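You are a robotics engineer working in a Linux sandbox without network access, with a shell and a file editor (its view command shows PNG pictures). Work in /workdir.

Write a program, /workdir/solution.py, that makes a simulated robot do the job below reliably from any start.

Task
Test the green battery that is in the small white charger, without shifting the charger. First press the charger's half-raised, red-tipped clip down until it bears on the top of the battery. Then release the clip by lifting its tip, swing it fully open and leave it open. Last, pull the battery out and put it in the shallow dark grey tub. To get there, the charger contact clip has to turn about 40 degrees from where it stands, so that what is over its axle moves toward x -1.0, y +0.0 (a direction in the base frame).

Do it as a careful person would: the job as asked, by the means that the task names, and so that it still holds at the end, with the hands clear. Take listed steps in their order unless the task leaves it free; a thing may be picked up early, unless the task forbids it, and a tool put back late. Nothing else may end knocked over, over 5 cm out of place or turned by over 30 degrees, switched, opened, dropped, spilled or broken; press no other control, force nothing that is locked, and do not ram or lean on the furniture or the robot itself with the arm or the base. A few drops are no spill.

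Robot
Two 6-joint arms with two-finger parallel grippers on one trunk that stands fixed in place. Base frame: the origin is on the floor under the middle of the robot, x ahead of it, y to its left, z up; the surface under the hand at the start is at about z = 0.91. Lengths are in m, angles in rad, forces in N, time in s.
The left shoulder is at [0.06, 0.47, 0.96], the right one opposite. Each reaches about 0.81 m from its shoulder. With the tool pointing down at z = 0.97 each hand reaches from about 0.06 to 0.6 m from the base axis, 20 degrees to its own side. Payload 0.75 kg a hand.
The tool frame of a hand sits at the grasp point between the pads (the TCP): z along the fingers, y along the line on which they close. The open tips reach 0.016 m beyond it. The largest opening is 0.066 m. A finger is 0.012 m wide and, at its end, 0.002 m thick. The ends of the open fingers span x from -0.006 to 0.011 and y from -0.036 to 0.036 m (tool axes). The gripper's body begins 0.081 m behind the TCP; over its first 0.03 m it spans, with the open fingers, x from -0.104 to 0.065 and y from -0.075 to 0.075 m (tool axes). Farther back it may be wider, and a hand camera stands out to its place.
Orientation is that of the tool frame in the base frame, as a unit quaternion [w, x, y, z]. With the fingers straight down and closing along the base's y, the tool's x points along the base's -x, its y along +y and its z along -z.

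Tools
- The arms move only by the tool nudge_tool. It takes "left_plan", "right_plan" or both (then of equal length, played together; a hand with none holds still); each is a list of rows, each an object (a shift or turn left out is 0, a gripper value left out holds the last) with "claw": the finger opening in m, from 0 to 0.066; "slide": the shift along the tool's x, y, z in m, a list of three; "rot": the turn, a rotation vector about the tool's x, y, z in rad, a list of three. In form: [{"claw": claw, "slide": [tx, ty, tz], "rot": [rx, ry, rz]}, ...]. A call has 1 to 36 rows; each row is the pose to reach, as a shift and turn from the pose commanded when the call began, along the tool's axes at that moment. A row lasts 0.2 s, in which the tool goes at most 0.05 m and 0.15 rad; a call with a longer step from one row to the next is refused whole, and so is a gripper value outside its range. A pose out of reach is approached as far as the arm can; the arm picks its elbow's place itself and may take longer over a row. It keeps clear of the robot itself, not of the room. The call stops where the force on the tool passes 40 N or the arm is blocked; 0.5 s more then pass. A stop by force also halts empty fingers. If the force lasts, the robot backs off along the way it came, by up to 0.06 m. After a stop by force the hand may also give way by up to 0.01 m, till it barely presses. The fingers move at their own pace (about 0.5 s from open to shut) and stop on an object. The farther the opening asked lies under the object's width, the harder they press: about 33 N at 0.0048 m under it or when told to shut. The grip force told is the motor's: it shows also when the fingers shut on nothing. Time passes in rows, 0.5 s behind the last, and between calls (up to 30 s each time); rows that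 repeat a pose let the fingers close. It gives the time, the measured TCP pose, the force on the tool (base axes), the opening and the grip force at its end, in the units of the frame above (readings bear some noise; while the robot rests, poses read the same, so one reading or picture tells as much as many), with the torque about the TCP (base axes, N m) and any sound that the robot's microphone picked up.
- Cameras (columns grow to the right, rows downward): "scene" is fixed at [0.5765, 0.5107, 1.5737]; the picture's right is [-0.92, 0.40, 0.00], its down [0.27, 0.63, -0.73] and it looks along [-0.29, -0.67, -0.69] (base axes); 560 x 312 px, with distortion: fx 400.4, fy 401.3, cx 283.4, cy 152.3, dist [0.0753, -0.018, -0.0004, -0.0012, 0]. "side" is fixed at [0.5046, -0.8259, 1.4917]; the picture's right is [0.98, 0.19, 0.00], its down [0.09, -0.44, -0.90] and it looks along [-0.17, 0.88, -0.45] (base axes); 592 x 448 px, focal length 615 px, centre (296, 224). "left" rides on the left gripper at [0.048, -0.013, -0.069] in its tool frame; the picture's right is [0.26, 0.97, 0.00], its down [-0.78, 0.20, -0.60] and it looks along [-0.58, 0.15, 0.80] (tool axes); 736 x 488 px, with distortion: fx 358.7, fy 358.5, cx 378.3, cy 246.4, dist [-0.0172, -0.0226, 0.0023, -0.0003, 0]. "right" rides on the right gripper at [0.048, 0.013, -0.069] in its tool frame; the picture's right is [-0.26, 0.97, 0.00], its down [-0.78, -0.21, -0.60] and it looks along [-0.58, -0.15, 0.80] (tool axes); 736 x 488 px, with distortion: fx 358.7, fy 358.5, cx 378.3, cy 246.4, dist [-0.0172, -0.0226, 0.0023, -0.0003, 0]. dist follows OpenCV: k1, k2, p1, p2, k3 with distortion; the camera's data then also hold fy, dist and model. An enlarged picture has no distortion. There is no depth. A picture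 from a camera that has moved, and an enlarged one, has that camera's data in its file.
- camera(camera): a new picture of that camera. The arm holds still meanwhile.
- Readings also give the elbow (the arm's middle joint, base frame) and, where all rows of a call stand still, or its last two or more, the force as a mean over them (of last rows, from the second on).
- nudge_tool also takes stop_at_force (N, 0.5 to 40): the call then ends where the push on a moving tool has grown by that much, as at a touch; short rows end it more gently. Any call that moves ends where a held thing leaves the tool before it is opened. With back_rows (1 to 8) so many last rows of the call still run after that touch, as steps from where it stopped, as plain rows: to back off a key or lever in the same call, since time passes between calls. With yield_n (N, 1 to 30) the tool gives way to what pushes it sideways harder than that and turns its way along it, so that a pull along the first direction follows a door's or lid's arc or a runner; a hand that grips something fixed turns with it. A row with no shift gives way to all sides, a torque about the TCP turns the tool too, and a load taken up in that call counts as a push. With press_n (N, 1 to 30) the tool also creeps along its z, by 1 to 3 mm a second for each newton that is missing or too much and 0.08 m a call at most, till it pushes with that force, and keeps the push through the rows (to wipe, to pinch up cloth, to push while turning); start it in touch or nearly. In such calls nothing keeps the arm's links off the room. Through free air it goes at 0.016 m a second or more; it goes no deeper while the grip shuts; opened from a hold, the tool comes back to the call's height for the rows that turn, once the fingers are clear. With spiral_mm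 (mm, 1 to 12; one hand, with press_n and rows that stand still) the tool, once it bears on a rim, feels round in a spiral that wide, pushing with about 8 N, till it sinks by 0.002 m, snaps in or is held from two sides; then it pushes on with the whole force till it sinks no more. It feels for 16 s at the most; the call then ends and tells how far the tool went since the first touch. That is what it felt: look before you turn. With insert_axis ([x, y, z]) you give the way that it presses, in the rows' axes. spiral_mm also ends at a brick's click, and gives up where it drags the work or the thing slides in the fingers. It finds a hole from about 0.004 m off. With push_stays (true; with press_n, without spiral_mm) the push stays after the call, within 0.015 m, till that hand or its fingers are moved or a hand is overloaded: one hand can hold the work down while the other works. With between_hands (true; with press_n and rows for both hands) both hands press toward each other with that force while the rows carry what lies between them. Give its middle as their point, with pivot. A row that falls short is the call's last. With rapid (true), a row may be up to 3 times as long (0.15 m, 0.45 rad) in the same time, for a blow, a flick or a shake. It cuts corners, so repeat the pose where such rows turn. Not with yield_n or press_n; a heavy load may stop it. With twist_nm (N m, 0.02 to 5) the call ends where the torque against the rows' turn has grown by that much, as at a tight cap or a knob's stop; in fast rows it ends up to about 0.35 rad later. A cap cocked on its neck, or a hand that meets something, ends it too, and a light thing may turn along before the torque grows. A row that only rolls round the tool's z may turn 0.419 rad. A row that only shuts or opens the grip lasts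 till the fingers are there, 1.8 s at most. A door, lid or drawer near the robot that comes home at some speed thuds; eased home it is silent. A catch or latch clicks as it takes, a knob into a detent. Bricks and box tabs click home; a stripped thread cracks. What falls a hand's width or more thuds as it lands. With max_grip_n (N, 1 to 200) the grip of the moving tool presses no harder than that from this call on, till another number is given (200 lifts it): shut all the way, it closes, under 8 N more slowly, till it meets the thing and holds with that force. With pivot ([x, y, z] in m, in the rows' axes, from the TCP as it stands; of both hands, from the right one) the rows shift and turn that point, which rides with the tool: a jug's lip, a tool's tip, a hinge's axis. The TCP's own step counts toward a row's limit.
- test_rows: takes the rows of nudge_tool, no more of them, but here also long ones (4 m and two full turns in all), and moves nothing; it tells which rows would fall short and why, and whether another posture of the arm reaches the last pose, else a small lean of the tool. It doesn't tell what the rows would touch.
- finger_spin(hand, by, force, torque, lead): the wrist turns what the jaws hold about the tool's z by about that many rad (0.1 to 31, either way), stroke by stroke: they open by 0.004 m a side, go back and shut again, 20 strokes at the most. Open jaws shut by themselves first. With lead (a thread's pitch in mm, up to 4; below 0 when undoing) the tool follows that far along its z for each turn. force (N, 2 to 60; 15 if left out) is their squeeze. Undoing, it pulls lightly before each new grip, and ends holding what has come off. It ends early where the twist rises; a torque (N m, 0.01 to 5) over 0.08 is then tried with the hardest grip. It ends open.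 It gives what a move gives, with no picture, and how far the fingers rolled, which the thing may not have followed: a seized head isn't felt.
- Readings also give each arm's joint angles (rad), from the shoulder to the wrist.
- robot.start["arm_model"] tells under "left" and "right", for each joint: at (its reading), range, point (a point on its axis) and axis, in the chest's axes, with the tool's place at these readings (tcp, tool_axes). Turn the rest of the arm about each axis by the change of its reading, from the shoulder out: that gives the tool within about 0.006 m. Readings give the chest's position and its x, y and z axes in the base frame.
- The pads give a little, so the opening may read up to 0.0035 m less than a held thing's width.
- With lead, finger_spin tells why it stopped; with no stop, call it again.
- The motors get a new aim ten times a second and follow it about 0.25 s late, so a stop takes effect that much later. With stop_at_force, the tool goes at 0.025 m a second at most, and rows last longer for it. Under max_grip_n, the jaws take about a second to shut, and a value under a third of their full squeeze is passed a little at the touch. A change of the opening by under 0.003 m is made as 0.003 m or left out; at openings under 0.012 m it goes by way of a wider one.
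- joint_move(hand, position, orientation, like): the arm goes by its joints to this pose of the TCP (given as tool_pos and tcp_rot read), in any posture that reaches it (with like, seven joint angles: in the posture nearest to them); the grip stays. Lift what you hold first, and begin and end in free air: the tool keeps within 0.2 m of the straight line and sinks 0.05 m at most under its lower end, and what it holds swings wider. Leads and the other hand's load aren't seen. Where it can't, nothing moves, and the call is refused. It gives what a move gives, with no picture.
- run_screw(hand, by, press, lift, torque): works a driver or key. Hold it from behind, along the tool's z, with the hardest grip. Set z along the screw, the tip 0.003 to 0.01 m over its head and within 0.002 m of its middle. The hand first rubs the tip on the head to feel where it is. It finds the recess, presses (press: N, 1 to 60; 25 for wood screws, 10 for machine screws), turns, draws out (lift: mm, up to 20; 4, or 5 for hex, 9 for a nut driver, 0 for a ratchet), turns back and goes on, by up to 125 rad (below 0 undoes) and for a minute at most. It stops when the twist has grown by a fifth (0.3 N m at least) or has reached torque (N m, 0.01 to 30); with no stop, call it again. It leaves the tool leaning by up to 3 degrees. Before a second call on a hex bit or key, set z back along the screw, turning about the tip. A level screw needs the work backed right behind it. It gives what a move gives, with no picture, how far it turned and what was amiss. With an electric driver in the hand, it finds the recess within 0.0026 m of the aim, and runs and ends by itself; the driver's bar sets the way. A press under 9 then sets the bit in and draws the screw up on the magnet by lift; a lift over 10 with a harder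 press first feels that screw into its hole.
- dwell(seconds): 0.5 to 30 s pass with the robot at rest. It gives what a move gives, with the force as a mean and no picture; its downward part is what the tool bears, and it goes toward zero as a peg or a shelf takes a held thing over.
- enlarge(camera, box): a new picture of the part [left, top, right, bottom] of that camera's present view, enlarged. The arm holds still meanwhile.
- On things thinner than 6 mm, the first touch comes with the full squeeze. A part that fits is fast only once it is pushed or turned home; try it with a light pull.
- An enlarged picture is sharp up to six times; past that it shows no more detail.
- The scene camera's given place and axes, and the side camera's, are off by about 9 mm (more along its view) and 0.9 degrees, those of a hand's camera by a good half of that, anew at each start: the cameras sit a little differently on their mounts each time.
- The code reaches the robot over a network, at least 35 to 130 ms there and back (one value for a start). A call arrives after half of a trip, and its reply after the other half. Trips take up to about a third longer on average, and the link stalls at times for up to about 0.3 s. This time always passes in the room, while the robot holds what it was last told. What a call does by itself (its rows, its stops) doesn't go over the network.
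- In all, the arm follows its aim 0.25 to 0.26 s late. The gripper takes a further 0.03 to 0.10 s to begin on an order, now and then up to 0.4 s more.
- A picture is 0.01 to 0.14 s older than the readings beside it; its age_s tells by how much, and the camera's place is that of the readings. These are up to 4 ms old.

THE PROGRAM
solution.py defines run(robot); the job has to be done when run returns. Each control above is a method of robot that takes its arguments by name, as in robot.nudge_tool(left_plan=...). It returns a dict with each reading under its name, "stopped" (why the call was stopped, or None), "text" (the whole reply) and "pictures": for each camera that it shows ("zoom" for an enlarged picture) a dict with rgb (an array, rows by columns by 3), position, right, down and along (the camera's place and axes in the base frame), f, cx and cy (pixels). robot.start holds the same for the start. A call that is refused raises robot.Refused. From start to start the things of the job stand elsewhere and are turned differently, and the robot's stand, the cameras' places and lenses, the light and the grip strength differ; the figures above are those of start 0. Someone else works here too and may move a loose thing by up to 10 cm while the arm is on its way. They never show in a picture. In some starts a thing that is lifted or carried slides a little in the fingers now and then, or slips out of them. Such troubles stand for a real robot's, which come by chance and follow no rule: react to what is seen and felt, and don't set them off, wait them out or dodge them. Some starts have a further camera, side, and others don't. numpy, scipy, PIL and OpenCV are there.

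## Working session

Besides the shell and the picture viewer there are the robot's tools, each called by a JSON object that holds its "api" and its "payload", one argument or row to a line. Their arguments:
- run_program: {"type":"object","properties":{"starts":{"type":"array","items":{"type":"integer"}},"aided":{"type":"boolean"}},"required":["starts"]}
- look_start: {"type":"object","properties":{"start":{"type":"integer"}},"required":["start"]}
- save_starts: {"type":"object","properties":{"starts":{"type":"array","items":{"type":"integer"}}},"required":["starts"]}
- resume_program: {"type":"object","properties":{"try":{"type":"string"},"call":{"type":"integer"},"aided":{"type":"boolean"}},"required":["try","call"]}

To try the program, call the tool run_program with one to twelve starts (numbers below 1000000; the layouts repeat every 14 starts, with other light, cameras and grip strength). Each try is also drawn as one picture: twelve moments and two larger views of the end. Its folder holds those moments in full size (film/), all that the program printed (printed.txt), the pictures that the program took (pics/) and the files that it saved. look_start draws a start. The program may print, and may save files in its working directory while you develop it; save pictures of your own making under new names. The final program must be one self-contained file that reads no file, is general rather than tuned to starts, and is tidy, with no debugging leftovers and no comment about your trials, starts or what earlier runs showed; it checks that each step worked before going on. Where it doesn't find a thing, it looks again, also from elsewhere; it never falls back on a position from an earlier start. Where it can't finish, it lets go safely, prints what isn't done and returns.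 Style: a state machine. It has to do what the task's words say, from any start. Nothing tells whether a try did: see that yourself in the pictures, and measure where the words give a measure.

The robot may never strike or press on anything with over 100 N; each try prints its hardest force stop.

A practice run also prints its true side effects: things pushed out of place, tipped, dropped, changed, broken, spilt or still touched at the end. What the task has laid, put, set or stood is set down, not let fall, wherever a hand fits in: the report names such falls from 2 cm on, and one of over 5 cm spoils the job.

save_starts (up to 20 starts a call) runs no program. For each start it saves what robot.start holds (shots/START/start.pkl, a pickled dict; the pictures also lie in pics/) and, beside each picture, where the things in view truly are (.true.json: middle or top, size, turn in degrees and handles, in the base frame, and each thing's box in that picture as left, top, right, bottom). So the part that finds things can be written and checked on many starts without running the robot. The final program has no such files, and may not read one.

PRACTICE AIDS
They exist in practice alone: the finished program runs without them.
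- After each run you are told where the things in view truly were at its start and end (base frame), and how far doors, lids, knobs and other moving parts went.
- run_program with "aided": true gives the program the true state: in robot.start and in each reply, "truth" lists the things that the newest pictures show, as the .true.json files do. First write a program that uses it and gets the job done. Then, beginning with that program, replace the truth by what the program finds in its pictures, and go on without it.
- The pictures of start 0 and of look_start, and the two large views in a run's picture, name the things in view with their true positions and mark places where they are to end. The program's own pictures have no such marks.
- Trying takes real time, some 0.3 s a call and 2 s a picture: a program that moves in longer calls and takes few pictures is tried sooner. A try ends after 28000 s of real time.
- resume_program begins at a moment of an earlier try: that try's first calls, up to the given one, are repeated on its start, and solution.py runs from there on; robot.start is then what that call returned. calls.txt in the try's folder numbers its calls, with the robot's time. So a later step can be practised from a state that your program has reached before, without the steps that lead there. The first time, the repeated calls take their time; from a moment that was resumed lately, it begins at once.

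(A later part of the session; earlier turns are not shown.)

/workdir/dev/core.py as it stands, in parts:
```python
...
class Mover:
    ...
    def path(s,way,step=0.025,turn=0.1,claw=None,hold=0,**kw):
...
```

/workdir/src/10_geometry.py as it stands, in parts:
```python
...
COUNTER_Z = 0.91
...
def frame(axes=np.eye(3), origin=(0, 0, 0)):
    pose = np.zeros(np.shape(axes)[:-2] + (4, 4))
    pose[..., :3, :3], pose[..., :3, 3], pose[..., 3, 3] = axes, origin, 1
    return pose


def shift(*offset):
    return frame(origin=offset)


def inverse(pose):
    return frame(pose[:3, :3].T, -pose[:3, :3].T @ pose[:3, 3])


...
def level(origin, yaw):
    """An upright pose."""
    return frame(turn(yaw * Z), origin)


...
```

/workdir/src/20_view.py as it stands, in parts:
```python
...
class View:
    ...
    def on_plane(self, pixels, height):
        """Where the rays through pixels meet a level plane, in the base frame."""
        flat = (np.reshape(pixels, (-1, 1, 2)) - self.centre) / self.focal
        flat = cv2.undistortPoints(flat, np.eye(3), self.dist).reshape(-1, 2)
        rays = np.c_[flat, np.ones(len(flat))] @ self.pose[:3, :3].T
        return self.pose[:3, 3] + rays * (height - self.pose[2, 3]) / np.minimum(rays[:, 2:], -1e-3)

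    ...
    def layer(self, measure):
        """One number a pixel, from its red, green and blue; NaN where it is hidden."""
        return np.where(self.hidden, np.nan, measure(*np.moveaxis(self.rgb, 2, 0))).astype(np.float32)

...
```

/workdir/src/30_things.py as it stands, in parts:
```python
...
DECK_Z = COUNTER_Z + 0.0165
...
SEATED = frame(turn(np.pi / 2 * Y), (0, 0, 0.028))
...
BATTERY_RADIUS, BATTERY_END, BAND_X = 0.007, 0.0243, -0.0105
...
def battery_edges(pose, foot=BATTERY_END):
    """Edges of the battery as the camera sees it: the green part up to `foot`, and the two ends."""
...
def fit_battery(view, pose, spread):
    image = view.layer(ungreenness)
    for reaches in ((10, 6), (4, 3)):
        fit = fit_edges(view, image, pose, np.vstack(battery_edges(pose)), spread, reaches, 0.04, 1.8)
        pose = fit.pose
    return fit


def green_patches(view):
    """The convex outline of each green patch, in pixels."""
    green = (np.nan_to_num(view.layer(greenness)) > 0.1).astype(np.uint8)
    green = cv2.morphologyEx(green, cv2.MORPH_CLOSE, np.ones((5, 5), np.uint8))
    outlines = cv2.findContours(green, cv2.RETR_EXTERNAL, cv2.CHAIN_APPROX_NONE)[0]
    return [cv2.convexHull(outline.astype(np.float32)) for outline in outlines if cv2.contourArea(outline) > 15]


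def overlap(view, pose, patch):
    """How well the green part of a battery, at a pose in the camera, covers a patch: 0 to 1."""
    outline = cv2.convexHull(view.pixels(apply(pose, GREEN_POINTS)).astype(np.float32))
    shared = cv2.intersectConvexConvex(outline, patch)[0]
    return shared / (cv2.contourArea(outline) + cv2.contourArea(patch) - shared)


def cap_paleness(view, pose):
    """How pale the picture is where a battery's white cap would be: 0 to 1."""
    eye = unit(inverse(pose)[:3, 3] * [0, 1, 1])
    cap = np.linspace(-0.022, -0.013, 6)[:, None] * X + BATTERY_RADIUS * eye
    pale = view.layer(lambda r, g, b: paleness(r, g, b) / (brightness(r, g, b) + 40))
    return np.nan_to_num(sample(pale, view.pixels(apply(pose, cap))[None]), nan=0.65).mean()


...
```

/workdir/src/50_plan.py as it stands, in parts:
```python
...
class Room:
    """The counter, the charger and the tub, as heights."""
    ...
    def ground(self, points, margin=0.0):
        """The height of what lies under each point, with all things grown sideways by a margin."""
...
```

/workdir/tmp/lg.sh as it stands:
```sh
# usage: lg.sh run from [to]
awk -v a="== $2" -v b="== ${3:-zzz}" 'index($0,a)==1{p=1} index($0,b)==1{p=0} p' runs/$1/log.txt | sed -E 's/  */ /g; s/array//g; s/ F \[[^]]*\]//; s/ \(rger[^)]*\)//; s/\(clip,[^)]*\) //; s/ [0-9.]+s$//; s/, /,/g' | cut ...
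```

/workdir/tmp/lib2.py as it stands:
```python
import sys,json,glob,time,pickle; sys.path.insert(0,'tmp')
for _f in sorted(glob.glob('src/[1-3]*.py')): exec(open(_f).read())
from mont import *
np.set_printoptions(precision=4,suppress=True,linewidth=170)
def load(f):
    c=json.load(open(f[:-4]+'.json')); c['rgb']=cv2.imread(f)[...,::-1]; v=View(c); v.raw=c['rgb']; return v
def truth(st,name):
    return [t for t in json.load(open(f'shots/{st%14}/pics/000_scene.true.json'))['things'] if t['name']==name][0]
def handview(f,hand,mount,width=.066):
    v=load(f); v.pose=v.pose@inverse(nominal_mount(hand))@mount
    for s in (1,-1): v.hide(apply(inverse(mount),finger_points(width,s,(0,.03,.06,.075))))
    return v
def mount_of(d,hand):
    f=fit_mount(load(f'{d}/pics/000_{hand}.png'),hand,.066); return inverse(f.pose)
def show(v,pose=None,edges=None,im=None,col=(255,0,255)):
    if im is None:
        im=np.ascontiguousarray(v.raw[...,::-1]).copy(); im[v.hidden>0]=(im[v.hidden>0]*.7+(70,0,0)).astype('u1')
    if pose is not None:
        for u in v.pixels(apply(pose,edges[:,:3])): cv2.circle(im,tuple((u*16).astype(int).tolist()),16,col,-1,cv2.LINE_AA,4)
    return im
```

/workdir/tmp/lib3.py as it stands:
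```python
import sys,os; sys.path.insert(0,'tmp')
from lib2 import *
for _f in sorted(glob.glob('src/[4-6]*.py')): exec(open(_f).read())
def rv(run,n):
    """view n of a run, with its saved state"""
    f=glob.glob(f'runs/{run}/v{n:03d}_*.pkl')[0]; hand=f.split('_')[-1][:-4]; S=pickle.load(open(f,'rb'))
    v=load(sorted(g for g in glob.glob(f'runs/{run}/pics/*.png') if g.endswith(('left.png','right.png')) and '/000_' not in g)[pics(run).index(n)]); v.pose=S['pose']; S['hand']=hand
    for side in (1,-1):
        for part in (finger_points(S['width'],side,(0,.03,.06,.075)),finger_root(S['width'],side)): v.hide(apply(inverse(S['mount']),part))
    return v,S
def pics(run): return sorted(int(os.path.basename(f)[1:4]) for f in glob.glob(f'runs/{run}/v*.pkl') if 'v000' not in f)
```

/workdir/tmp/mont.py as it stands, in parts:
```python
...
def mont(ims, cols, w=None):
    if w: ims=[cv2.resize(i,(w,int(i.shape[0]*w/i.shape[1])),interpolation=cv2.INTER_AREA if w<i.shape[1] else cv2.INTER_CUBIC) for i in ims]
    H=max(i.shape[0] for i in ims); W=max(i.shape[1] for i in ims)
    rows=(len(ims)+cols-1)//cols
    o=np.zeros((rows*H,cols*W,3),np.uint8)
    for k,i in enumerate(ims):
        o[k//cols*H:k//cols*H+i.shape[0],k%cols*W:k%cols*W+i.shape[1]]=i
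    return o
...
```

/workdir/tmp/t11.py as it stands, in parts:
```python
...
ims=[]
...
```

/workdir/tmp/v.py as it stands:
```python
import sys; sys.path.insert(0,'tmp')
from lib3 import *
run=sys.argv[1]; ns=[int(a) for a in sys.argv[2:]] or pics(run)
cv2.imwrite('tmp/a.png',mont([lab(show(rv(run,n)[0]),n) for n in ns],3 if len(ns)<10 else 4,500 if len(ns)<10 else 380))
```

{"api": "run_program", "payload": {
  "starts": [425,426,427,428,429,430,431,432],
  "aided": true
}}

```text
start 425: the program ran to its end; ended at 117 s after 54 calls; force stops 0; side effects: none; picture: runs/026_start425/film.png
truly, at the start (base frame, m): charger contact clip middle [0.533, 0.11, 1.008], turned to 45.0 degrees (shut -4.0, open 100.0); rechargeable battery middle [0.538, 0.11, 0.955], turned 90.0 degrees; battery tub top [0.402, -0.09, 0.914], turned 5.0 degrees; battery tub middle [0.402, -0.09, 0.92], turned 5.0 degrees; empty can middle [0.42, 0.68, 0.967], turned -143.0 degrees; empty can middle [0.42, 0.59, 0.967], turned -101.0 degrees; empty can middle [0.42, 0.5, 0.967], turned 56.0 degrees; battery charger middle [0.525, 0.11, 0.949], turned -90.0 degrees
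truly, at the end (base frame, m): charger contact clip middle [0.565, 0.11, 1.018], turned to 100.0 degrees (shut -4.0, open 100.0); rechargeable battery middle [0.374, -0.047, 0.917], turned 117.0 degrees; battery tub top [0.402, -0.09, 0.914], turned 5.0 degrees; empty can middle [0.42, 0.5, 0.967], turned 56.0 degrees; teal hand towel middle [0.479, -0.419, 0.913], its own corners [[0.634, -0.567, 0.913], [0.636, -0.285, 0.914], [0.333, -0.277, 0.913], [0.33, -0.559, 0.915]], 100% lying open; empty can middle [0.42, 0.59, 0.967], turned -101.0 degrees; battery tub middle [0.402, -0.09, 0.92], turned 5.0 degrees; empty can middle [0.42, 0.68, 0.967], turned -143.0 degrees; battery charger middle [0.525, 0.11, 0.949], turned -90.0 degrees; dehumidifier power button middle [0.71, 0.36, 1.292], slid to -0.0 (shut 0.0, open 0.003)
truly, parts that move: charger contact clip turns from -4 (shut) to 100 (open) degrees: 45 at the start, -0 to 100 on the way, 100 at the end; dehumidifier power button slides from 0 (shut) to 3 (open) mm: -0 at the start, -0 to -0 on the way, -0 at the end; battery charger socket switch turns from -9 (shut) to 9 (open) degrees: 9 at the start, 9 to 9 on the way, 9 at the end
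The battery has slipped out of the fingers.
Stopped: the battery lies where no hand can take it. Not done: putting the battery in the tub.
survey approach press open open pull carry DROP@[0.38, -0.08, 0.97] recover check pick withdraw

start 426: the program ran to its end; ended at 150 s after 89 calls; force stops 0; side effects: none; picture: runs/026_start426/film.png
truly, at the start (base frame, m): charger contact clip middle [0.583, 0.16, 1.008], turned to 45.0 degrees (shut -4.0, open 100.0); rechargeable battery middle [0.588, 0.16, 0.955], turned 90.0 degrees; battery tub top [0.611, -0.047, 0.914], turned 115.0 degrees; teal hand towel middle [0.529, -0.369, 0.913], its own corners [[0.684, -0.517, 0.913], [0.686, -0.235, 0.914], [0.383, -0.227, 0.913], [0.38, -0.509, 0.915]], 100% lying open; battery charger middle [0.575, 0.16, 0.949], turned -90.0 degrees; white hand towel middle [0.529, -0.699, 0.913], its own corners [[0.684, -0.847, 0.913], [0.686, -0.565, 0.913], [0.383, -0.557, 0.913], [0.38, -0.839, 0.915]], 100% lying open; empty can middle [0.47, 0.55, 0.967], turned 56.0 degrees; battery tub middle [0.611, -0.047, 0.92], turned 115.0 degrees
truly, at the end (base frame, m): charger contact clip middle [0.615, 0.16, 1.018], turned to 100.0 degrees (shut -4.0, open 100.0); rechargeable battery middle [0.625, -0.05, 0.921], turned -150.0 degrees; battery tub top [0.611, -0.047, 0.914], turned 115.0 degrees; empty can middle [0.47, 0.55, 0.967], turned 56.0 degrees; teal hand towel middle [0.529, -0.369, 0.913], its own corners [[0.684, -0.517, 0.913], [0.686, -0.235, 0.914], [0.383, -0.227, 0.913], [0.38, -0.509, 0.915]], 100% lying open; empty can middle [0.47, 0.64, 0.967], turned -101.0 degrees; battery charger middle [0.575, 0.16, 0.949],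 turned -90.0 degrees
truly, parts that move: charger contact clip turns from -4 (shut) to 100 (open) degrees: 45 at the start, -0.1 to 100 on the way, 100 at the end; battery charger socket switch turns from -9 (shut) to 9 (open) degrees: 9 at the start, 9 to 9 on the way, 9 at the end; hand vacuum power button slides from 0 (shut) to 2 (open) mm: -0 at the start, -0 to -0 on the way, -0 at the end
The battery has slipped out of the fingers.
The battery has slipped out of the fingers.
survey approach press open open pull carry relay DROP@[0.41, -0.05, 0.96] recover pick carry DROP@[0.62, -0.07, 0.97] recover check withdraw

start 427: the program ran to its end; ended at 132 s after 80 calls; force stops 0; side effects: none; picture: runs/026_start427/film.png
truly, at the start (base frame, m): charger contact clip middle [0.533, -0.09, 1.008], turned to 45.0 degrees (shut -4.0, open 100.0); rechargeable battery middle [0.538, -0.09, 0.955], turned 90.0 degrees; battery tub top [0.365, -0.224, 0.914], turned 118.0 degrees; battery tub middle [0.365, -0.224, 0.92], turned 118.0 degrees; empty can middle [0.42, 0.3, 0.967], turned 56.0 degrees; battery charger middle [0.525, -0.09, 0.949], turned -90.0 degrees; empty can middle [0.42, 0.39, 0.967], turned -101.0 degrees
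truly, at the end (base frame, m): charger contact clip middle [0.565, -0.089, 1.018], turned to 100.0 degrees (shut -4.0, open 100.0); rechargeable battery middle [0.362, -0.226, 0.921], turned 28.0 degrees; battery tub top [0.361, -0.225, 0.914], turned 117.0 degrees; empty can middle [0.42, 0.3, 0.967], turned 56.0 degrees; empty can middle [0.42, 0.39, 0.967], turned -101.0 degrees; empty can middle [0.42, 0.48, 0.967], turned -143.0 degrees; battery tub middle [0.361, -0.225, 0.92], turned 117.0 degrees; teal hand towel middle [0.479, -0.619, 0.913], its own corners [[0.634, -0.767, 0.913], [0.636, -0.485, 0.914], [0.333, -0.477, 0.913], [0.33, -0.759, 0.915]], 100% lying open; battery charger middle [0.525, -0.089, 0.949], turned -90.0 degrees
truly, parts that move: charger contact clip turns from -4 (shut) to 100 (open) degrees: 45 at the start, 0.2 to 100 on the way, 100 at the end; dehumidifier power button slides from 0 (shut) to 3 (open) mm: -0 at the start, -0 to -0 on the way, -0 at the end; battery charger socket switch turns from -9 (shut) to 9 (open) degrees: 9 at the start, 9 to 9 on the way, 9 at the end
The battery has slipped out of the fingers.
survey approach press open open pull DROP@[0.53, -0.08, 1.01] recover approach pull carry DROP@[0.37, -0.24, 0.92] rel z=0.92 check withdraw

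start 428: the program ran to its end; ended at 150 s after 88 calls; force stops 0; side effects: none; picture: runs/026_start428/film.png
truly, at the start (base frame, m): charger contact clip middle [0.533, 0.11, 1.008], turned to 45.0 degrees (shut -4.0, open 100.0); rechargeable battery middle [0.538, 0.11, 0.955], turned 90.0 degrees; battery tub top [0.462, -0.019, 0.914], turned -20.0 degrees; battery tub middle [0.462, -0.019, 0.92], turned -20.0 degrees; battery charger middle [0.525, 0.11, 0.949], turned -90.0 degrees; empty can middle [0.42, 0.5, 0.967], turned 56.0 degrees; empty can middle [0.42, 0.59, 0.967], turned -101.0 degrees
truly, at the end (base frame, m): charger contact clip middle [0.565, 0.11, 1.018], turned to 100.0 degrees (shut -4.0, open 100.0); rechargeable battery middle [0.46, -0.021, 0.921], turned -111.0 degrees; battery tub top [0.462, -0.019, 0.914], turned -20.0 degrees; empty can middle [0.42, 0.5, 0.967], turned 56.0 degrees; teal hand towel middle [0.479, -0.419, 0.913], its own corners [[0.634, -0.567, 0.913], [0.636, -0.285, 0.914], [0.333, -0.277, 0.913], [0.33, -0.559, 0.915]], 100% lying open; empty can middle [0.42, 0.59, 0.967], turned -101.0 degrees; empty can middle [0.42, 0.68, 0.967], turned -143.0 degrees; battery charger middle [0.525, 0.11, 0.949], turned -90.0 degrees
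truly, parts that move: charger contact clip turns from -4 (shut) to 100 (open) degrees: 45 at the start, 0.3 to 100 on the way, 100 at the end; battery charger socket switch turns from -9 (shut) to 9 (open) degrees: 9 at the start, 9 to 9 on the way, 9 at the end
The battery has slipped out of the fingers.
survey approach press open open pull DROP@[0.49, 0.13, 1.0] recover approach pull recover pick carry rel z=0.924 check withdraw

start 429: the program ran to its end; ended at 220 s after 122 calls; force stops 0; side effects: none; picture: runs/026_start429/film.png
truly, at the start (base frame, m): charger contact clip middle [0.533, 0.11, 1.008], turned to 45.0 degrees (shut -4.0, open 100.0); rechargeable battery middle [0.538, 0.11, 0.955], turned 90.0 degrees; battery tub top [0.512, -0.154, 0.914], turned -105.0 degrees; battery charger middle [0.525, 0.11, 0.949], turned -90.0 degrees; battery tub middle [0.512, -0.154, 0.92], turned -105.0 degrees; empty can middle [0.42, 0.5, 0.967], turned 56.0 degrees
truly, at the end (base frame, m): charger contact clip middle [0.565, 0.11, 1.018], turned to 100.0 degrees (shut -4.0, open 100.0); rechargeable battery middle [0.513, -0.156, 0.921], turned 165.0 degrees; battery tub top [0.512, -0.154, 0.914], turned -105.0 degrees; empty can middle [0.42, 0.5, 0.967], turned 56.0 degrees; teal hand towel middle [0.479, -0.419, 0.913], its own corners [[0.634, -0.567, 0.913], [0.636, -0.285, 0.914], [0.333, -0.277, 0.913], [0.33, -0.559, 0.915]], 100% lying open; empty can middle [0.42, 0.59, 0.967], turned -101.0 degrees; battery tub middle [0.512, -0.154, 0.92], turned -105.0 degrees; empty can middle [0.42, 0.68, 0.967], turned -143.0 degrees; battery charger middle [0.525, 0.11, 0.949], turned -90.0 degrees
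truly, parts that move: charger contact clip turns from -4 (shut) to 100 (open) degrees: 45 at the start, 0.3 to 100 on the way, 100 at the end; battery charger socket switch turns from -9 (shut) to 9 (open) degrees: 9 at the start, 9 to 9 on the way, 9 at the end; hand vacuum power button slides from 0 (shut) to 2 (open) mm: -0 at the start, -0 to -0 on the way, -0 at the end
The battery has slipped out of the fingers.
The battery has slipped out of the fingers.
survey approach press open open pull carry relay DROP@[0.43, -0.01, 0.99] recover pick carry relay DROP@[0.29, -0.01, 1.0] recover pick carry rel z=0.921 check withdraw

start 430: the program ran to its end; ended at 110 s after 58 calls; force stops 0; side effects: none; picture: runs/026_start430/film.png
truly, at the start (base frame, m): charger contact clip middle [0.533, 0.16, 1.008], turned to 45.0 degrees (shut -4.0, open 100.0); rechargeable battery middle [0.538, 0.16, 0.955], turned 90.0 degrees; battery tub top [0.356, 0.077, 0.914], turned 129.0 degrees; battery tub middle [0.356, 0.077, 0.92], turned 129.0 degrees; battery charger middle [0.525, 0.16, 0.949], turned -90.0 degrees; empty can middle [0.42, 0.55, 0.967], turned 56.0 degrees; teal hand towel middle [0.479, -0.369, 0.913], its own corners [[0.634, -0.517, 0.913], [0.636, -0.235, 0.914], [0.333, -0.227, 0.913], [0.33, -0.509, 0.915]], 100% lying open
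truly, at the end (base frame, m): charger contact clip middle [0.565, 0.16, 1.018], turned to 100.0 degrees (shut -4.0, open 100.0); rechargeable battery middle [0.358, 0.072, 0.921], turned -153.0 degrees; battery tub top [0.356, 0.077, 0.914], turned 129.0 degrees; empty can middle [0.42, 0.55, 0.967], turned 56.0 degrees; teal hand towel middle [0.479, -0.369, 0.913], its own corners [[0.634, -0.517, 0.913], [0.636, -0.235, 0.914], [0.333, -0.227, 0.913], [0.33, -0.509, 0.915]], 100% lying open; battery tub middle [0.356, 0.077, 0.92], turned 129.0 degrees; empty can middle [0.42, 0.64, 0.967], turned -101.0 degrees; battery charger middle [0.525, 0.16, 0.949], turned -90.0 degrees
truly, parts that move: charger contact clip turns from -4 (shut) to 100 (open) degrees: 45 at the start, 0.2 to 100 on the way, 100 at the end; battery charger socket switch turns from -9 (shut) to 9 (open) degrees: 9 at the start, 9 to 9 on the way, 9 at the end
The battery has slipped out of the fingers.
survey approach press open open pull carry DROP@[0.34, 0.08, 0.94] recover check withdraw

start 431: the program ran to its end; ended at 179 s after 91 calls; force stops 0; side effects: none; picture: runs/026_start431/film.png
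truly, at the start (base frame, m): charger contact clip middle [0.533, 0.11, 1.008], turned to 45.0 degrees (shut -4.0, open 100.0); rechargeable battery middle [0.538, 0.11, 0.955], turned 90.0 degrees; battery tub top [0.543, -0.03, 0.914], turned -25.0 degrees; battery tub middle [0.543, -0.03, 0.92], turned -25.0 degrees; battery charger middle [0.525, 0.11, 0.949], turned -90.0 degrees; empty can middle [0.42, 0.5, 0.967], turned 56.0 degrees; teal hand towel middle [0.479, -0.419, 0.913], its own corners [[0.634, -0.567, 0.913], [0.636, -0.285, 0.914], [0.333, -0.277, 0.913], [0.33, -0.559, 0.915]], 100% lying open; empty can middle [0.42, 0.59, 0.967], turned -101.0 degrees
truly, at the end (base frame, m): charger contact clip middle [0.564, 0.11, 1.018], turned to 100.0 degrees (shut -4.0, open 100.0); rechargeable battery middle [0.544, -0.028, 0.921], turned -114.0 degrees; battery tub top [0.544, -0.029, 0.914], turned -25.0 degrees; empty can middle [0.42, 0.5, 0.967], turned 56.0 degrees; teal hand towel middle [0.479, -0.419, 0.913], its own corners [[0.634, -0.567, 0.913], [0.636, -0.285, 0.914], [0.333, -0.277, 0.913], [0.33, -0.559, 0.915]], 100% lying open; empty can middle [0.42, 0.59, 0.967], turned -101.0 degrees; empty can middle [0.42, 0.68, 0.967], turned -143.0 degrees; battery charger middle [0.525, 0.11, 0.949], turned -90.0 degrees
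truly, parts that move: charger contact clip turns from -4 (shut) to 100 (open) degrees: 45 at the start, 0.3 to 100 on the way, 100 at the end; battery charger socket switch turns from -9 (shut) to 9 (open) degrees: 9 at the start, 9 to 9 on the way, 9 at the end
The battery has slipped out of the fingers.
survey approach press open open pull carry DROP@[0.5, 0.05, 1.07] recover pick carry DROP@[0.53, -0.04, 0.93] rel z=0.921 check withdraw

start 432: the program ran to its end; ended at 195 s after 131 calls; force stops 0; side effects: none; picture: runs/026_start432/film.png
truly, at the start (base frame, m): charger contact clip middle [0.533, 0.06, 1.008], turned to 45.0 degrees (shut -4.0, open 100.0); rechargeable battery middle [0.538, 0.06, 0.955], turned 90.0 degrees; battery tub top [0.407, -0.036, 0.914], turned 94.0 degrees; battery tub middle [0.407, -0.036, 0.92], turned 94.0 degrees; battery charger middle [0.525, 0.06, 0.949], turned -90.0 degrees; empty can middle [0.42, 0.45, 0.967], turned 56.0 degrees
truly, at the end (base frame, m): charger contact clip middle [0.565, 0.061, 1.018], turned to 100.0 degrees (shut -4.0, open 100.0); rechargeable battery middle [0.496, 0.061, 0.951], turned 89.0 degrees; battery tub top [0.407, -0.036, 0.914], turned 94.0 degrees; empty can middle [0.42, 0.45, 0.967], turned 56.0 degrees; empty can middle [0.42, 0.54, 0.967], turned -101.0 degrees; teal hand towel middle [0.479, -0.469, 0.913], its own corners [[0.634, -0.617, 0.913], [0.636, -0.335, 0.914], [0.333, -0.327, 0.913], [0.33, -0.609, 0.915]], 100% lying open; empty can middle [0.42, 0.63, 0.967], turned -143.0 degrees; battery tub middle [0.407, -0.036, 0.92], turned 94.0 degrees
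truly, parts that move: charger contact clip turns from -4 (shut) to 100 (open) degrees: 45 at the start, -0 to 100 on the way, 100 at the end; battery charger socket switch turns from -9 (shut) to 9 (open) degrees: 9 at the start, 9 to 9 on the way, 9 at the end
The battery has slipped out of the fingers.
Stopped: the step "recover" keeps failing. Not done: putting the battery in the tub.
survey approach press open open pull DROP@[0.48, 0.07, 1.0] recover approach approach approach approach approach pull recover pick recover pick recover pick recover pick recover pick recover pick recover pick withdraw
```

```bash
cd /workdir; sh tmp/lg.sh 026_start432 recover | cut -c1-150 | head -110; sh tmp/lg.sh 026_start425 recover; ls runs/026_start432/*.pkl | tr '\n' ' ' | sed 's/runs.026_start432.//g'
```

```text
== recover left 81.5
 l t 84.3 4 to [0.444 0.069 1.04 ] err [ 0. -1.2 1.8] w 0.0 
 grip 0.066 0.0659 0.1
== approach left 85.9
 l t 88.1 6 to [0.426 0.068 1.051] err [2.6 1.1 3.4] w 0.0659 
 pic 48 left (tery,[0.496,0.061,0.951],0,89.0) (tub*,[0.407,-0.036,0.914],None,94.0)
 find_charger None
 track_charger (1.0,0.72)
 located [0.5351 0.0634 0.9265] yaw 0.6 rise 1.7 lean [ 4.8 -2.2 -2.8]
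 clip_angle 105.2
 l t 90.8 6 to [0.39 0.062 1.005] err [ 2.2 2.2 -0.4] w 0.0659 
 pic 50 left (tery,[0.496,0.061,0.951],0,89.0) (tub*,[0.407,-0.036,0.914],None,94.0)
 track_charger (1.0,0.65)
 clip_angle 95.9
 shows_green False
 located [0.536 0.0698 0.9265] yaw 0.8 rise 6.4 lean [ 4.7 -3.2 -2.7]
 l t 92.9 4 to [0.446 0.069 0.98 ] err [ 1. 1.8 -0.2] w 0.0659 
 pic 52 left (tery,[0.496,0.061,0.951],0,89.0) (tub*,[0.407,-0.036,0.914],None,94.0)
 track_charger None
 track_charger None
== approach left 92.9
 l t 95.8 6 to [0.426 0.068 1.05 ] err [-2.6 -2.6 2.1] w 0.0659 
 pic 54 left (tery,[0.496,0.061,0.951],0,89.0) (tub*,[0.407,-0.036,0.914],None,94.0)
 find_charger None
 track_charger (1.0,0.65)
 located [0.5348 0.0631 0.9265] yaw 0.7 rise 1.8 lean [ 4.6 -2.2 -2.8]
 clip_angle 104.9
 l t 98.5 6 to [0.39 0.061 1.005] err [-1.4 1. -2.6] w 0.0659 
 pic 56 left (tery,[0.496,0.061,0.951],0,89.0) (tub*,[0.407,-0.036,0.914],None,94.0)
 track_charger (1.0,0.68)
 clip_angle 94.7
 shows_green False
 located [0.5362 0.0703 0.9265] yaw 0.9 rise 6.3 lean [ 4.7 -3.5 -2.7]
 l t 100.8 5 to [0.446 0.069 0.98 ] err [ 1.3 -0.4 0.4] w 0.0659 
 pic 58 left (tery,[0.496,0.061,0.951],0,89.0) (tub*,[0.407,-0.036,0.914],None,94.0)
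 track_charger None
 track_charger None
== approach left 100.8
 l t 103.7 6 to [0.426 0.068 1.05 ] err [-0.5 -0.4 2.1] w 0.0659 
 pic 60 left (tery,[0.496,0.061,0.951],0,89.0) (tub*,[0.407,-0.036,0.914],None,94.0)
 find_charger None
 track_charger (1.0,0.63)
 located [0.5347 0.0629 0.9265] yaw 0.6 rise 1.8 lean [ 4.7 -2.2 -2.8]
 clip_angle 105.2
 l t 106.3 6 to [0.39 0.061 1.005] err [0.6 2. 0.6] w 0.0659 
 pic 62 left (tery,[0.496,0.061,0.951],0,89.0) (tub*,[0.407,-0.036,0.914],None,94.0)
 track_charger (1.0,0.65)
 clip_angle 95.3
 shows_green False
 located [0.536 0.0702 0.9265] yaw 0.8 rise 6.2 lean [ 5. -3.3 -2.7]
 l t 108.7 5 to [0.446 0.069 0.98 ] err [ 1.1 0.1 -0.7] w 0.0659 
 pic 64 left (tery,[0.496,0.061,0.951],0,89.0) (tub*,[0.407,-0.036,0.914],None,94.0)
 track_charger None
 track_charger None
== approach left 108.7
 l t 111.5 6 to [0.426 0.069 1.05 ] err [-1. 0.8 1.5] w 0.0659 
 pic 66 left (tery,[0.496,0.061,0.951],0,89.0) (tub*,[0.407,-0.036,0.914],None,94.0)
 find_charger None
 track_charger (1.0,0.68)
 located [0.5347 0.063 0.9265] yaw 0.7 rise 1.4 lean [ 4.5 -2.3 -2.7]
 clip_angle 104.9
 l t 114.2 6 to [0.39 0.061 1.005] err [-0.6 -3.1 -0.4] w 0.0659 
 pic 68 left (tery,[0.496,0.061,0.951],0,89.0) (tub*,[0.407,-0.036,0.914],None,94.0)
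 track_charger (1.0,0.67)
 clip_angle 96.2
 shows_green False
 located [0.5362 0.07 0.9265] yaw 0.8 rise 6.4 lean [ 4.9 -3.3 -2.7]
 l t 116.5 5 to [0.446 0.069 0.98 ] err [ 0.9 0.5 -0.2] w 0.0659 
 pic 70 left (tery,[0.496,0.061,0.951],0,89.0) (tub*,[0.407,-0.036,0.914],None,94.0)
 track_charger None
 track_charger None
== approach left 116.5
 l t 119.4 6 to [0.426 0.069 1.05 ] err [-0.2 -1.5 1.9] w 0.0659 
 pic 72 left (tery,[0.496,0.061,0.951],0,89.0) (tub*,[0.407,-0.036,0.914],None,94.0)
 find_charger None
 track_charger (1.0,0.66)
 located [0.5346 0.0632 0.9265] yaw 0.6 rise 1.4 lean [ 4.8 -2.1 -2.8]
 clip_angle 105.0
 l t 122.0 6 to [0.39 0.062 1.005] err [-0.1 3.3 -1.3] w 0.0659 
 pic 74 left (tery,[0.496,0.061,0.951],0,89.0) (tub*,[0.407,-0.036,0.914],None,94.0)
 track_charger (1.0,0.66)
 clip_angle 94.3
 shows_green False
 located [0.5362 0.0704 0.9265] yaw 0.8 rise 6.3 lean [ 4.8 -3.3 -2.7]
 l t 124.5 5 to [0.446 0.069 0.98 ] err [ 0.5 1.7 -1.3] w 0.0659 
 pic 76 left (tery,[0.496,0.061,0.951],0,89.0) (tub*,[0.407,-0.036,0.914],None,94.0)
 track_charger (1.0,0.63)
 clip_angle 99.5
 shows_green False
 located [0.5361 0.0701 0.9265] yaw 1.0 rise 5.5 lean [ 5.3 -3. -2.7]
 located [0.5361 0.0697 0.9265] yaw 0.7 rise 5.5 lean [ 5.3 -3. -3. ]
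== pull left 124.5
== recover left 124.5
 l t 128.1 12 to [0.416 0.13 1.092] err [ 1.3 0.5 -0.5] w 0.0659 
 pic 78 left (tery,[0.496,0.061,0.951],0,89.0) (tub*,[0.407,-0.036,0.914],None,94.0)
 find_battery []
 pic 79 scene (tery,[0.496,0.061,0.951],0,89.0) (tub*,[0.407,-0.036,0.914],None,94.0)
 pic 80 side (tery,[0.496,0.061,0.951],0,89.0) (tub*,[0.407,-0.036,0.914],None,94.0)
 find_battery [((1.0,0.88),([0.497,0.056,0.951]),-1.0)]
 find_battery [((1.0,0.73),([0.125,0.792,0.918]),-0.01)]
== pick left 128.1
 plan (([0.497,0.064,0.954]),'z',([ 0. ,-0.77,-0.64]),'x',([-0. ,-0.64,0.77]),'lift',0.0,'cost',18.0,'open',0.032,'str',0.86)
 l t 134.5 17 to [0.497 0.125 1.011] err [ 0.1 -0.7 -0.4] w 0.0659 
 pic 82 left (tery,[0.496,0.061,0.951],0,89.0) (tub*,[0.407,-0.036,0.914],None,94.0)
 find_battery []
 plan (([0.497,0.064,0.954]),'z',([ 0. ,-0.77,-0.64]),'x',([-0. ,-0.64,0.77]),'lift',0.0,'cost',14.5,'open',0.032,'str',0.86)
 l t 136.2 3 to [0.527 0.125 1.011] err [-0.8 0. -3.8] w 0.0659 
 pic 84 left (tery,[0.496,0.061,0.951],0,89.0) (tub*,[0.407,-0.036,0.914],None,94.0)
 find_battery [((1.0,0.66),([0.494,0.048,0.939]),0.0)]
 plan None
== recover left 92.3
 l t 95.0 4 to [ 0.361 -0.072 1.022] err [-0.1 -0. -0.1] w 0.0 
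 grip 0.066 0.0659 0.0
 l t 98.8 6 to [0.308 0.011 1.12 ] err [-1.1 1.5 -0.5] w 0.0659 
 pic 50 left (tery,[0.374,-0.047,0.917],90,117.0) (tub*,[0.402,-0.09,0.914],None,5.0)
 find_battery [((1.0,1.0),([ 0.367,-0.048,0.914]),0.01)]
== check left 98.8
 l t 109.8 46 to [ 0.367 -0.039 1.012] err [ 1.2 0.4 -3. ] w 0.0659 
 pic 53 left (tery,[0.374,-0.047,0.917],90,117.0) (tub*,[0.402,-0.09,0.914],None,5.0)
 track_tub (0.94,0.95)
 located [ 0.4019 -0.0868 0.91 ] yaw 4.8 rise -2.0 lean [ 2.2 -2.4 -2. ]
 find_battery [((1.0,0.97),([ 0.374,-0.043,0.917]),0.05)]
== pick left 109.8
== withdraw left 109.8
 l t 117.1 23 to [0.28 0.35 1.162] err [0.6 0.6 1.5] w 0.0659 
v005_left.pkl v007_left.pkl v009_left.pkl v016_left.pkl v022_left.pkl v024_left.pkl v031_left.pkl v033_left.pkl v040_left.pkl v048_left.pkl v050_left.pkl v052_left.pkl v054_left.pkl v056_left.pkl v058_left.pkl v060_left.pkl v062_left.pkl v064_left.pkl v066_left.pkl v068_left.pkl v070_left.pkl v072_left.pkl v074_left.pkl v076_left.pkl v078_left.pkl v082_left.pkl v084_left.pkl v086_left.pkl v088_left.pkl v090_left.pkl v092_left.pkl v096_left.pkl v098_left.pkl v100_left.pkl v104_left.pkl v106_left.pkl v108_left.pkl v112_left.pkl v114_left.pkl v116_left.pkl v120_left.pkl v122_left.pkl v124_left.pkl v128_left.pkl v130_left.pkl 
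```

```bash
cd /workdir; python3 tmp/v.py 026_start432 48 50 52 78 82 84 86 88 90; sh tmp/lg.sh 026_start432 recover | cut -c1-150 | sed -n 110,150p
```

```text
 plan None
== recover left 136.2
 l t 138.8 7 to [0.45 0.133 1.126] err [ 0.1 -1.8 1.7] w 0.0659 
 pic 86 left (tery,[0.496,0.061,0.951],0,89.0) (tub*,[0.407,-0.036,0.914],None,94.0)
 find_battery [((1.0,0.68),([0.497,0.066,0.957]),-1.0)]
== pick left 138.8
 plan (([0.496,0.074,0.954]),'z',([ 0.13,-0.75,-0.64]),'x',([ 0.11,-0.63,0.77]),'lift',0.0,'cost',17.4,'open',0.032,'str',0.81)
 l t 142.7 6 to [0.485 0.134 1.015] err [0.3 1.9 0.7] w 0.0659 
 pic 88 left (tery,[0.496,0.061,0.951],0,89.0) (tub*,[0.407,-0.036,0.914],None,94.0)
 find_battery []
 plan (([0.496,0.074,0.954]),'z',([ 0.13,-0.75,-0.64]),'x',([ 0.11,-0.63,0.77]),'lift',0.0,'cost',15.8,'open',0.032,'str',0.81)
 l t 144.5 3 to [0.515 0.139 1.015] err [-1.9 -0.5 -3.3] w 0.0659 
 pic 90 left (tery,[0.496,0.061,0.951],0,89.0) (tub*,[0.407,-0.036,0.914],None,94.0)
 find_battery [((1.0,0.66),([0.502,0.051,0.942]),0.02)]
 plan None
== recover left 144.5
 l t 147.3 8 to [0.422 0.104 1.132] err [-0.2 1.2 0.9] w 0.0659 
 pic 92 left (tery,[0.496,0.061,0.951],0,89.0) (tub*,[0.407,-0.036,0.914],None,94.0)
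 find_battery []
 pic 93 scene (tery,[0.496,0.061,0.951],0,89.0) (tub*,[0.407,-0.036,0.914],None,94.0)
 pic 94 side (tery,[0.496,0.061,0.951],0,89.0) (tub*,[0.407,-0.036,0.914],None,94.0)
 find_battery [((1.0,0.91),([0.497,0.056,0.95 ]),-1.0)]
 find_battery [((1.0,0.65),([0.191,0.586,0.917]),-0.04)]
== pick left 147.3
 plan (([0.493,0.063,0.954]),'z',([ 0.38,-0.66,-0.64]),'x',([ 0.32,-0.56,0.77]),'lift',0.0,'cost',17.2,'open',0.032,'str',0.77)
 l t 151.6 6 to [0.463 0.116 1.021] err [0.6 0.6 1.5] w 0.0659 
 pic 96 left (tery,[0.496,0.061,0.951],0,89.0) (tub*,[0.407,-0.036,0.914],None,94.0)
 find_battery []
 plan (([0.493,0.063,0.954]),'z',([ 0.38,-0.66,-0.64]),'x',([ 0.32,-0.56,0.77]),'lift',0.0,'cost',15.6,'open',0.032,'str',0.77)
 l t 153.4 3 to [0.489 0.131 1.021] err [-0.9 -0.2 -0. ] w 0.0659 
 pic 98 left (tery,[0.496,0.061,0.951],0,89.0) (tub*,[0.407,-0.036,0.914],None,94.0)
 find_battery []
 plan (([0.493,0.063,0.954]),'z',([ 0.38,-0.66,-0.64]),'x',([ 0.32,-0.56,0.77]),'lift',0.0,'cost',15.7,'open',0.032,'str',0.77)
== recover left 153.4
 l t 156.0 7 to [0.417 0.108 1.132] err [ 0.1 1.7 -1.1] w 0.0659 
 pic 100 left (tery,[0.496,0.061,0.951],0,89.0) (tub*,[0.407,-0.036,0.914],None,94.0)
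 find_battery []
 pic 101 scene (tery,[0.496,0.061,0.951],0,89.0) (tub*,[0.407,-0.036,0.914],None,94.0)
 pic 102 side (tery,[0.496,0.061,0.951],0,89.0) (tub*,[0.407,-0.036,0.914],None,94.0)
 find_battery [((1.0,0.85),([0.497,0.056,0.951]),-1.0)]
 find_battery [((1.0,0.69),([0.187,0.59 ,0.918]),-0.02)]
```

View /workdir/tmp/a.png

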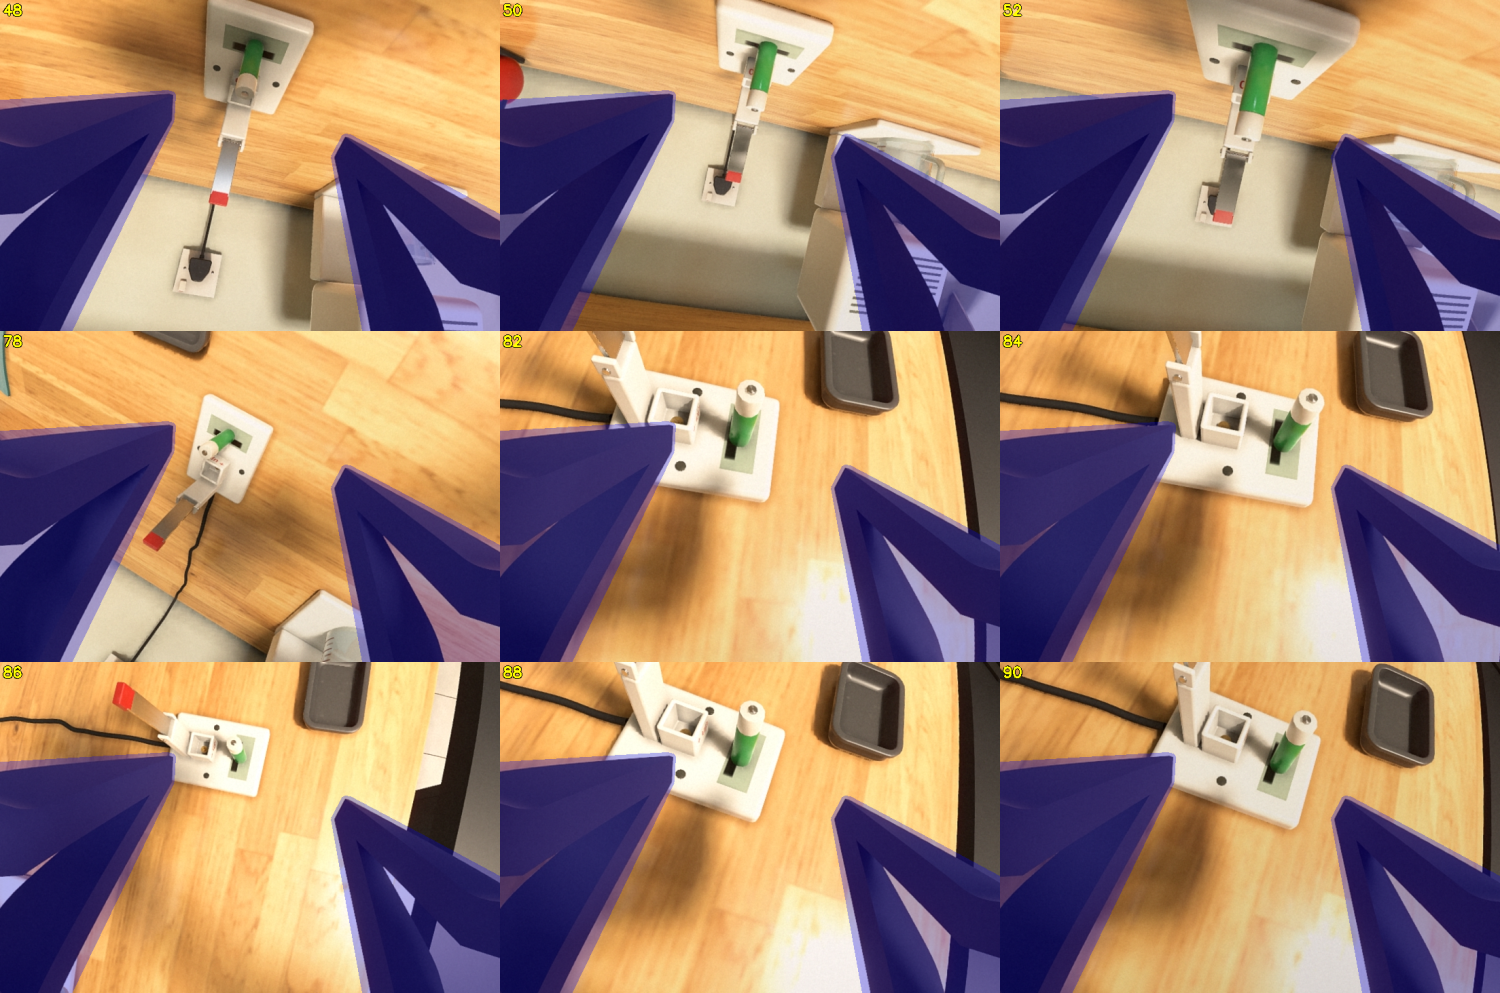

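```bash
cd /workdir; cat tmp/r2.py; cat > tmp/b1.py <<'EOF'
import sys; sys.path.insert(0,'tmp')
from lib3 import *
run=sys.argv[1]; ims=[]
for n in map(int,sys.argv[2:]):
    view,S=rv(run,n); room=Room(); room.charger,room.tub=S['charger'],S['tub']; ground=room.ground
    im=show(view); to_camera, to_middle = inverse(view.pose), shift(-(BAND_X + BATTERY_END) / 2, 0, 0)
    g=np.nan_to_num(view.layer(greenness))
    for patch in green_patches(view):
        cv2.polylines(im,[patch.astype(np.int32)],True,(0,0,255),1)
        moments = cv2.moments(patch)
        pixel = np.array([moments['m10'], moments['m01']]) / moments['m00']
        floor = min(ground(view.on_plane(pixel, COUNTER_Z + 0.012)[0]), DECK_Z)
        middle = view.on_plane(pixel, floor + BATTERY_RADIUS)[0]
        yaw = max(rad(np.arange(0, 180, 6)), key=lambda y: overlap(view, to_camera @ level(middle, y) @ to_middle, patch))
        um = view.on_plane(pixel, floor + (BATTERY_END - BAND_X) / 2)[0]
        o=[]
        for k,pose in enumerate((level(middle, yaw),level(middle, yaw + np.pi),frame(SEATED[:3, :3], um))):
            pose = to_camera @ pose @ to_middle
            fit = fit_battery(view, pose, [0.005, 0.005, 0.002, 0.01, 0.03, 0.15])
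            o.append([round(x,2) for x in (overlap(view,pose,patch),overlap(view,fit.pose,patch),float(fit.agree),float(cap_paleness(view,fit.pose)))])
            if k==2: show(view,fit.pose,np.vstack(battery_edges(fit.pose)),im)
        print(n,floor,o)
        c=pixel.astype(int)
    ims.append(lab(cv2.resize(im[max(c[1]-90,0):c[1]+90,c[0]-90:c[0]+90],(500,500)),n))
cv2.imwrite('tmp/a.png',mont(ims,3,500))
EOF
python3 tmp/b1.py 026_start432 78 82 84 86 88 90
```

```text
import sys; sys.path.insert(0,'tmp')
from lib3 import *
import lib2
from multiprocessing import Pool
cv2.setNumThreads(1)
def cands(view,ground):
    fits, to_camera, to_middle = [], inverse(view.pose), shift(-(BAND_X + BATTERY_END) / 2, 0, 0)
    for patch in green_patches(view):
        moments = cv2.moments(patch)
        pixel = np.array([moments['m10'], moments['m01']]) / moments['m00']
        floor = min(ground(view.on_plane(pixel, COUNTER_Z + 0.012)[0]), DECK_Z)
        middle = view.on_plane(pixel, floor + BATTERY_RADIUS)[0]
        yaw = max(rad(np.arange(0, 180, 6)), key=lambda y: overlap(view, to_camera @ level(middle, y) @ to_middle, patch))
        upright_middle = view.on_plane(pixel, floor + (BATTERY_END - BAND_X) / 2)[0]
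        rated = []
        for pose, odds in ((level(middle, yaw), 0), (level(middle, yaw + np.pi), 0),(frame(SEATED[:3, :3], upright_middle), -0.3)):
            pose = to_camera @ pose @ to_middle
            if overlap(view, pose, patch) > 0.45:
                fit = fit_battery(view, pose, [0.005, 0.005, 0.002, 0.01, 0.03, 0.15])
                fit.o,fit.c=overlap(view, fit.pose, patch),cap_paleness(view, fit.pose)
                rated.append((odds + fit.o+fit.c, fit))
        fits += [max(rated, key=lambda pair: pair[0])[1]] if rated else []
    return fits
def job(a):
    run,n=a
    v,S=rv(run,n); T=S['truth'].get('rechargeable battery')
    if S['grasp'] is not None: v.hide(apply(inverse(S['mount'])@S['grasp'],BATTERY_POINTS))
    room=Room(); room.tub=S['tub']; room.charger=S['charger']; o=[]
    for f in cands(v,room.ground):
        P=v.pose@f.pose; d=norm(P[:3,3]-T['centre']) if T else 9
        if T and T['centre'][2]>.94 and d<.08: continue
        o.append((d<.03,run,n,round(f.in_view,2),round(f.agree,2),round(f.o,2),round(float(f.c),2)))
    return o
if __name__=='__main__':
    runs=sorted(os.path.basename(r) for r in glob.glob('runs/01[3-9]_*')+glob.glob('runs/02*'))
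    A=[(r,n) for r in runs for n in pics(r)]
    R=sum(Pool(2).map(job,A),[])
    for t in (True,False):
        M=np.array([r[3:] for r in R if r[0]==t]); print(t,len(M)); print(np.percentile(M,[0,5,25,50,75,95,100],axis=0))
    print([r[1:] for r in R if not r[0] and (r[4]>.5 or r[5]>.7)][:30])
    print([r[1:] for r in R if r[0] and (r[4]<.6 or r[5]<.7)][:30])
78 0.9265 [[0.64, 0.63, 0.55, 0.68], [0.64, 0.63, 0.55, 0.73], [0.75, 0.68, 0.78, 0.75]]
78 0.91 [[0.24, 0.16, 0.61, 0.75], [0.24, 0.16, 0.61, 0.74], [0.08, 0.09, 0.15, 0.65]]Traceback (most recent call last):
  File "/workdir/tmp/b1.py", line 24, in <module>
    ims.append(lab(cv2.resize(im[max(c[1]-90,0):c[1]+90,c[0]-90:c[0]+90],(500,500)),n))
                   ~~~~~~~~~~^^^^^^^^^^^^^^^^^^^^^^^^^^^^^^^^^^^^^^^^^^^^^^^^^^^^^^
cv2.error: OpenCV(4.12.0) /io/opencv/modules/imgproc/src/resize.cpp:4208: error: (-215:Assertion failed) !ssize.empty() in function 'resize'
```

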